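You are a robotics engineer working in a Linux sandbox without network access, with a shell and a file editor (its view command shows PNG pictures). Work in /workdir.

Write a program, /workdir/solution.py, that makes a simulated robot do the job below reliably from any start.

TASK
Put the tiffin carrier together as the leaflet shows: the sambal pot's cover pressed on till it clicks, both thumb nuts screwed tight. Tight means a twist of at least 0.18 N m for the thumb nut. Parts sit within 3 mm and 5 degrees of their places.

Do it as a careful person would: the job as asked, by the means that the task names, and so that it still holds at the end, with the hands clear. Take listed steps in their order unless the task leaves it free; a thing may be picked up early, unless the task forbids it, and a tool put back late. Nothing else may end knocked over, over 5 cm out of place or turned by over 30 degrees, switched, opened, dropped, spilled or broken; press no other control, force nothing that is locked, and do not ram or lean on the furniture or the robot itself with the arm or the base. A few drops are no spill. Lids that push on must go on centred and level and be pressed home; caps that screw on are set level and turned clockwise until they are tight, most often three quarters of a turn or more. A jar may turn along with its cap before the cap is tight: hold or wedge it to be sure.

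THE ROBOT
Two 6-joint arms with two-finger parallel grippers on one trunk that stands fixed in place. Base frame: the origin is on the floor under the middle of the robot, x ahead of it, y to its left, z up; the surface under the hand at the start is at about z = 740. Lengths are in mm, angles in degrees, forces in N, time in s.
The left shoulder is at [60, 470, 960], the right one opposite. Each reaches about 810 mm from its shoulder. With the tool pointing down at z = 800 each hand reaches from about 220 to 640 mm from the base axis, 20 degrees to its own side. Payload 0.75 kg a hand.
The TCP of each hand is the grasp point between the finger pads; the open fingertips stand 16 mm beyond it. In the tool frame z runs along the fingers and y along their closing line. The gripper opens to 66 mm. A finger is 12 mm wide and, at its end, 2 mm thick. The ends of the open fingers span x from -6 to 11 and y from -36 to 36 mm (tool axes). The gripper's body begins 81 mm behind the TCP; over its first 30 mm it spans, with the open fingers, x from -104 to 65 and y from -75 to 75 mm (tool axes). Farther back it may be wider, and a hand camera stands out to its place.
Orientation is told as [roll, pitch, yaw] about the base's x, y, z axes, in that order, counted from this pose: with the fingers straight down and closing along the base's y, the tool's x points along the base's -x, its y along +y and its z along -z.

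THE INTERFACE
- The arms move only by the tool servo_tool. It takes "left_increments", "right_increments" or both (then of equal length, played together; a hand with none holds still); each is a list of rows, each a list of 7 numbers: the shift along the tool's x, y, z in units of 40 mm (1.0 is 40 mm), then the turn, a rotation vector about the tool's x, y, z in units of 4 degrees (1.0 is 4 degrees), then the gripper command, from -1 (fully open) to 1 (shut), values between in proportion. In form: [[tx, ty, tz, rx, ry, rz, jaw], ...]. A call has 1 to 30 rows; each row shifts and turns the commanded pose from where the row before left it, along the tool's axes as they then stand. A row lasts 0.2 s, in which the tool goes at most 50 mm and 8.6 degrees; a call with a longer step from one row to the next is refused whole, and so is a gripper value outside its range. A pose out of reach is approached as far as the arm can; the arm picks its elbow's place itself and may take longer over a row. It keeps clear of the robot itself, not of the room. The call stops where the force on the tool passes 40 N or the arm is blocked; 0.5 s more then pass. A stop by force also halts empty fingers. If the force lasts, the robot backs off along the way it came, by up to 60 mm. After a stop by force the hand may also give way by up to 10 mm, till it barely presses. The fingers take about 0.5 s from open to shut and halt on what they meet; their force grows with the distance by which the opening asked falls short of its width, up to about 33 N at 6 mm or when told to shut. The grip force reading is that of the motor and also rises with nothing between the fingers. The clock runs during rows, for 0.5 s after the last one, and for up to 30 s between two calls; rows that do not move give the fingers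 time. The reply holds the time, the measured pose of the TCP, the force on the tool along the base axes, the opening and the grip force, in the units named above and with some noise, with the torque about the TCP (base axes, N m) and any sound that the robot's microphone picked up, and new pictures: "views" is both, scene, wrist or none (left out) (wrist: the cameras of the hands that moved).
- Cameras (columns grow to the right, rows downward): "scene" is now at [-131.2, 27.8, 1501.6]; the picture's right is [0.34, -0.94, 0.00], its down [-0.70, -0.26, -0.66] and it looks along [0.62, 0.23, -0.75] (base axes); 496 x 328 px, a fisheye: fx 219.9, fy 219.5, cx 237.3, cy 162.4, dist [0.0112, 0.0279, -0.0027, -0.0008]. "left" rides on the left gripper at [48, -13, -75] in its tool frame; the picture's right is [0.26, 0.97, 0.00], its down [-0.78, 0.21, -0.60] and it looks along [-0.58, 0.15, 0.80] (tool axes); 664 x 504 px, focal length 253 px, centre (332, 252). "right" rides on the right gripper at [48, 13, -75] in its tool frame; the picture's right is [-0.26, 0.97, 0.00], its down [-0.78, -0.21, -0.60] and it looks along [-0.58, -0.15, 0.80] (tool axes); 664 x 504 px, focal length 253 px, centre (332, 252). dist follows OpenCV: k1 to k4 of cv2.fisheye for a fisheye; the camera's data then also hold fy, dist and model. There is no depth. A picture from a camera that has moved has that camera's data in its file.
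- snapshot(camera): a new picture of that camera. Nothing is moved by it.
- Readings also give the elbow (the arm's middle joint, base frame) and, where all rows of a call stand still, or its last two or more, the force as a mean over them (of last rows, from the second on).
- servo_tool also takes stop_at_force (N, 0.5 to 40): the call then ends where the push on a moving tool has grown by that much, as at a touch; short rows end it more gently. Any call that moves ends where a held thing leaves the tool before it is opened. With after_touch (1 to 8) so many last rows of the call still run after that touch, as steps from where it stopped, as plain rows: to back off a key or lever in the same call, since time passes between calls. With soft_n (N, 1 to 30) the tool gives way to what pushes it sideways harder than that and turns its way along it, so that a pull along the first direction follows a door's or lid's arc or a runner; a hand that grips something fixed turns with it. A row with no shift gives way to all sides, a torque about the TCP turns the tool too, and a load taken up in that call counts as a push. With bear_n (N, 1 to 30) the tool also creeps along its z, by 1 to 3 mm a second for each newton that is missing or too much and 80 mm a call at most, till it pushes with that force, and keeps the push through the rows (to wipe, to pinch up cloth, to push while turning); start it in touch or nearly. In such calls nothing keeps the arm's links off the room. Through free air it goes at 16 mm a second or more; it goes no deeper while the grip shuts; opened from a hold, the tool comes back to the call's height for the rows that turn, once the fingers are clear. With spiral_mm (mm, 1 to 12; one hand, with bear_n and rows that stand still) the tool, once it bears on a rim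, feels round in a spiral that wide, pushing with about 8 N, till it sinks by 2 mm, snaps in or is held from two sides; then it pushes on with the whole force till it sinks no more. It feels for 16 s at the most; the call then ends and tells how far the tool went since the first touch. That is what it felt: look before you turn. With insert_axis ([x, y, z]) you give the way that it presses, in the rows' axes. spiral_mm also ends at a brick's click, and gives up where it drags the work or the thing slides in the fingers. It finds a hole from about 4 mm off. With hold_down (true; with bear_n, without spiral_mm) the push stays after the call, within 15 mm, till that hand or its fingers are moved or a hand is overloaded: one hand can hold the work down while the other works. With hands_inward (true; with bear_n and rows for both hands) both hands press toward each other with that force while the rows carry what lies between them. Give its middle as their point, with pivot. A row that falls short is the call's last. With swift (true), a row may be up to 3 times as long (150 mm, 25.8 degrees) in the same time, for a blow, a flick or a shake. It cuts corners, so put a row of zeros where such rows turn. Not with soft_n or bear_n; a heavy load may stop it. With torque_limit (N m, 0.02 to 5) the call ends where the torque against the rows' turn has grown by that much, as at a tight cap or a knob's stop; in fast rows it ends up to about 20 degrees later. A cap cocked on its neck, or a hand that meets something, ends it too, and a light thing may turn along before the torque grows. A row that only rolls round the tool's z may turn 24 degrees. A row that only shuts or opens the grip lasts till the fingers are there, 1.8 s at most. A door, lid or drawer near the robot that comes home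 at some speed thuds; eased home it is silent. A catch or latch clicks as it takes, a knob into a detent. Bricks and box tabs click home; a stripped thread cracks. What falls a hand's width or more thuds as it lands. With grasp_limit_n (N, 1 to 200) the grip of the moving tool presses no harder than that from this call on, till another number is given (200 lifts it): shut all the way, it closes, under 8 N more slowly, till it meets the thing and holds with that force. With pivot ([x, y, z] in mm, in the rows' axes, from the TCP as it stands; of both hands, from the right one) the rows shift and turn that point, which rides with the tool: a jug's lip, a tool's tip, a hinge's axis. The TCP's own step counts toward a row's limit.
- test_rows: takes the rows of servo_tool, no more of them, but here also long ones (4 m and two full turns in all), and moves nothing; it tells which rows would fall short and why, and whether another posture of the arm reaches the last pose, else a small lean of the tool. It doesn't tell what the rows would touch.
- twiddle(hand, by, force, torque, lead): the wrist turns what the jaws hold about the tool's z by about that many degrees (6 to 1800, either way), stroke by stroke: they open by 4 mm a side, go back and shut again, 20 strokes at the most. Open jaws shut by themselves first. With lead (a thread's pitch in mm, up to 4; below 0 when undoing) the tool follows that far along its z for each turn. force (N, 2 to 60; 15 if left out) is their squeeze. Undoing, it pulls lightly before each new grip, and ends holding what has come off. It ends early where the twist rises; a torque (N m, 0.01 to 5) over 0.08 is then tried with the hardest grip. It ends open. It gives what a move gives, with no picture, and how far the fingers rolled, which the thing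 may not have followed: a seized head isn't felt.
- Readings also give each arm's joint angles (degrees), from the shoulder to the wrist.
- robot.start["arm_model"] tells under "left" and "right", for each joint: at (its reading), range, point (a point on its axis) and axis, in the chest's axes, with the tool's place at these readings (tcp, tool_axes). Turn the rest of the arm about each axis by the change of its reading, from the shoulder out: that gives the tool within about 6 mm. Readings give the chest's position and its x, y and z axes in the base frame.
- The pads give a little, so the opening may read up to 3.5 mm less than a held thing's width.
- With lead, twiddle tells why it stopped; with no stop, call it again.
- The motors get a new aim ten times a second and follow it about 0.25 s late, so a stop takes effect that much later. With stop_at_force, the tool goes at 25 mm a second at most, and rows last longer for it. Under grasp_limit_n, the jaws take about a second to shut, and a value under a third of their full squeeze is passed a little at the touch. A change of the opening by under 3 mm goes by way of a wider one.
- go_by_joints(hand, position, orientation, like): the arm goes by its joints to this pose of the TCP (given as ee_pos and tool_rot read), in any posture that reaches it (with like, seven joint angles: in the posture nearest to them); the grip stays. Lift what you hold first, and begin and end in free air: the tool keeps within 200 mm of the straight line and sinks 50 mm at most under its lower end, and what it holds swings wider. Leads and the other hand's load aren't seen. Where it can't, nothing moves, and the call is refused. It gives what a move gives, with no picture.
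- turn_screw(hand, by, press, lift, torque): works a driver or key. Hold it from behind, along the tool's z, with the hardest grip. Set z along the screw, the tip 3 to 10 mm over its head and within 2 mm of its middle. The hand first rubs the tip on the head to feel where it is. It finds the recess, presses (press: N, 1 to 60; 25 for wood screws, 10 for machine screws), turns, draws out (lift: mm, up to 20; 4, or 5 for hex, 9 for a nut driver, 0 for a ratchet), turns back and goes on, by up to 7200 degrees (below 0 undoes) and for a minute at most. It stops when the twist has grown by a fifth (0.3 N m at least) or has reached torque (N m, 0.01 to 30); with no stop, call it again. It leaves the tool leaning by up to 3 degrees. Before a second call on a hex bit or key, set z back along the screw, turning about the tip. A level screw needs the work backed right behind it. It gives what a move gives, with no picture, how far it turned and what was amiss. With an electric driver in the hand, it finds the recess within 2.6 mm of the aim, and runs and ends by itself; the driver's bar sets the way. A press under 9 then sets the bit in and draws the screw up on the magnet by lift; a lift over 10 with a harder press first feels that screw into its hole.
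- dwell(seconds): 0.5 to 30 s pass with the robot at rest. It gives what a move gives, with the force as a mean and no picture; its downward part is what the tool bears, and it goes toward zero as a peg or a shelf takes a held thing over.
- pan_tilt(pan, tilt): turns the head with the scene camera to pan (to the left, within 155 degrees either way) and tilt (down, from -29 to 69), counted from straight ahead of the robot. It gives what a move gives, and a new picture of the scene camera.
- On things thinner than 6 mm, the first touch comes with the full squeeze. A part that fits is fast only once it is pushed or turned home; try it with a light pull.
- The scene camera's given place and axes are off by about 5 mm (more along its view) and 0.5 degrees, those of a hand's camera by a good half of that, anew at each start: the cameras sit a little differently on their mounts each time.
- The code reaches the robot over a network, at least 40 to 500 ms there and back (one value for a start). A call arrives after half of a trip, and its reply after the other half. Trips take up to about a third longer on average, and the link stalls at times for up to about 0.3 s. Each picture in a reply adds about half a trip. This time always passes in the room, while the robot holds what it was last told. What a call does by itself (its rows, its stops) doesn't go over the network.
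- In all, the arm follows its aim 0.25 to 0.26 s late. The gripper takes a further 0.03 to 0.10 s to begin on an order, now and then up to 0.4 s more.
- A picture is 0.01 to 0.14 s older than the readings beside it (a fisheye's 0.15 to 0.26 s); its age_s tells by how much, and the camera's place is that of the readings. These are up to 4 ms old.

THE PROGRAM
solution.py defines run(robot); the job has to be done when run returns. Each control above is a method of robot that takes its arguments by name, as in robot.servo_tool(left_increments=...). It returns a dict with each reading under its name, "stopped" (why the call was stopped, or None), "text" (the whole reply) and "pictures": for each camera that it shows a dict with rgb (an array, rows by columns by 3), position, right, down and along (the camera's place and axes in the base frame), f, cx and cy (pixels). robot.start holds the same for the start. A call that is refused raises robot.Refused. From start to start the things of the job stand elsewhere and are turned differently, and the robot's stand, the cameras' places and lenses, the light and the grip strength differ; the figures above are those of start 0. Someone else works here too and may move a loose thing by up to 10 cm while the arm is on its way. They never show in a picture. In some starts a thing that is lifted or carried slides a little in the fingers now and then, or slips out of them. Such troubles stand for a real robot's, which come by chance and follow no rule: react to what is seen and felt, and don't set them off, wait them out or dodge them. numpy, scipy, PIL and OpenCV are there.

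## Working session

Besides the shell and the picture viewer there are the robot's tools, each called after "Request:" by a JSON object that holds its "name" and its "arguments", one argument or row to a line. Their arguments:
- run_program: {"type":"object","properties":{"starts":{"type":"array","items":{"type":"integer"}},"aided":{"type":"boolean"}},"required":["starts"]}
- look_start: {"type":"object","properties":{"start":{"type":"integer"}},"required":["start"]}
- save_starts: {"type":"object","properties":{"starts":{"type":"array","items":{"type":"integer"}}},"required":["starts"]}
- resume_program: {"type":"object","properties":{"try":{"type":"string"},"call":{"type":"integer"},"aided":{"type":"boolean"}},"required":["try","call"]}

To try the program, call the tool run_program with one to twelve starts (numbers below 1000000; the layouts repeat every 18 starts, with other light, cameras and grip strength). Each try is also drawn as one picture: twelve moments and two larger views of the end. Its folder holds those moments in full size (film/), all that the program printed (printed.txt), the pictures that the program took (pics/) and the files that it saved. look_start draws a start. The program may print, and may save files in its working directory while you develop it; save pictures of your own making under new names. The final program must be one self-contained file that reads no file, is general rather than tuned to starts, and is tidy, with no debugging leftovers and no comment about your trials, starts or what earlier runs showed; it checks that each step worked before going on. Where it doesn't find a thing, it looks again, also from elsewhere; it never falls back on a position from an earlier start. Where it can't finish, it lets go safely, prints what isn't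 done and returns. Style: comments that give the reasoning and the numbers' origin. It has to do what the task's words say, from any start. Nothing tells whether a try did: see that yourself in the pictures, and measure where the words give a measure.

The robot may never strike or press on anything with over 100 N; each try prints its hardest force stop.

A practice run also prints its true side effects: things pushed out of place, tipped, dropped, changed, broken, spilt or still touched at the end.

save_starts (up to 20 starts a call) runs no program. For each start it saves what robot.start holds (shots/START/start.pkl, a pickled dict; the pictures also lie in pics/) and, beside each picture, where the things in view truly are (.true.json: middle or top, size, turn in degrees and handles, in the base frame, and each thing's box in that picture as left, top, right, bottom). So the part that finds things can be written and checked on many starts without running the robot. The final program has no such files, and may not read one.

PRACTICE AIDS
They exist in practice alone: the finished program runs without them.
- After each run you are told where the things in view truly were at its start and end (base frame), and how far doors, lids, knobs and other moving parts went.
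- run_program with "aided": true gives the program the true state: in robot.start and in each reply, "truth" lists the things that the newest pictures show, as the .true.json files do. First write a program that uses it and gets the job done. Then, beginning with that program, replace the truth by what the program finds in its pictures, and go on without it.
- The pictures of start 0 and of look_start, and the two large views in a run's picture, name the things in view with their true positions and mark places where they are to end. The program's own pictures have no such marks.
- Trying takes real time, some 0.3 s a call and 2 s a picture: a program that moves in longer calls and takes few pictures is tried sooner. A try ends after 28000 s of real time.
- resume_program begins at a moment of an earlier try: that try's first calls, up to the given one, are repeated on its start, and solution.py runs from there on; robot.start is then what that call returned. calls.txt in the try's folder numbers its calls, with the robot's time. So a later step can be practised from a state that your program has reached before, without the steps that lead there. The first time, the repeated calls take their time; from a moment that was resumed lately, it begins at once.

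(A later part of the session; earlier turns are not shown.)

View /tmp/sheet.png

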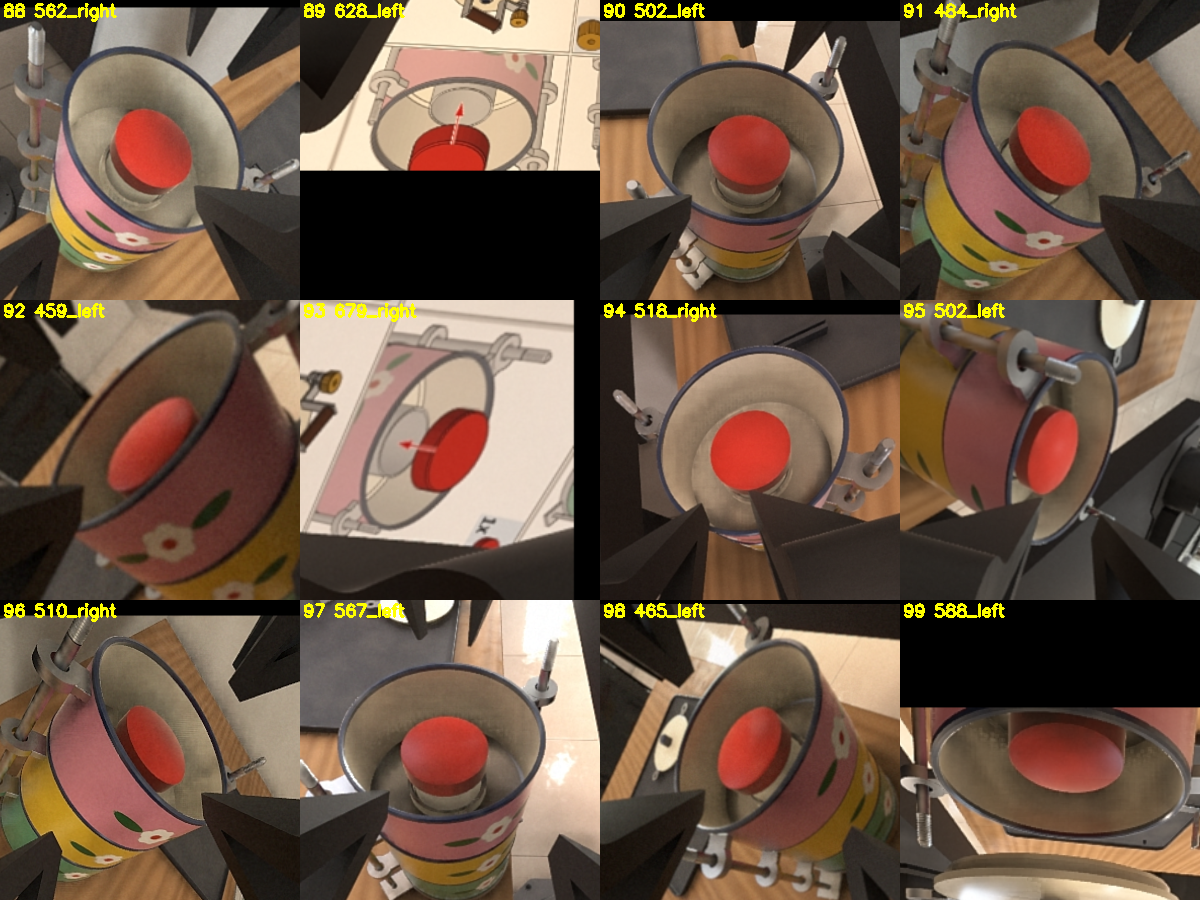

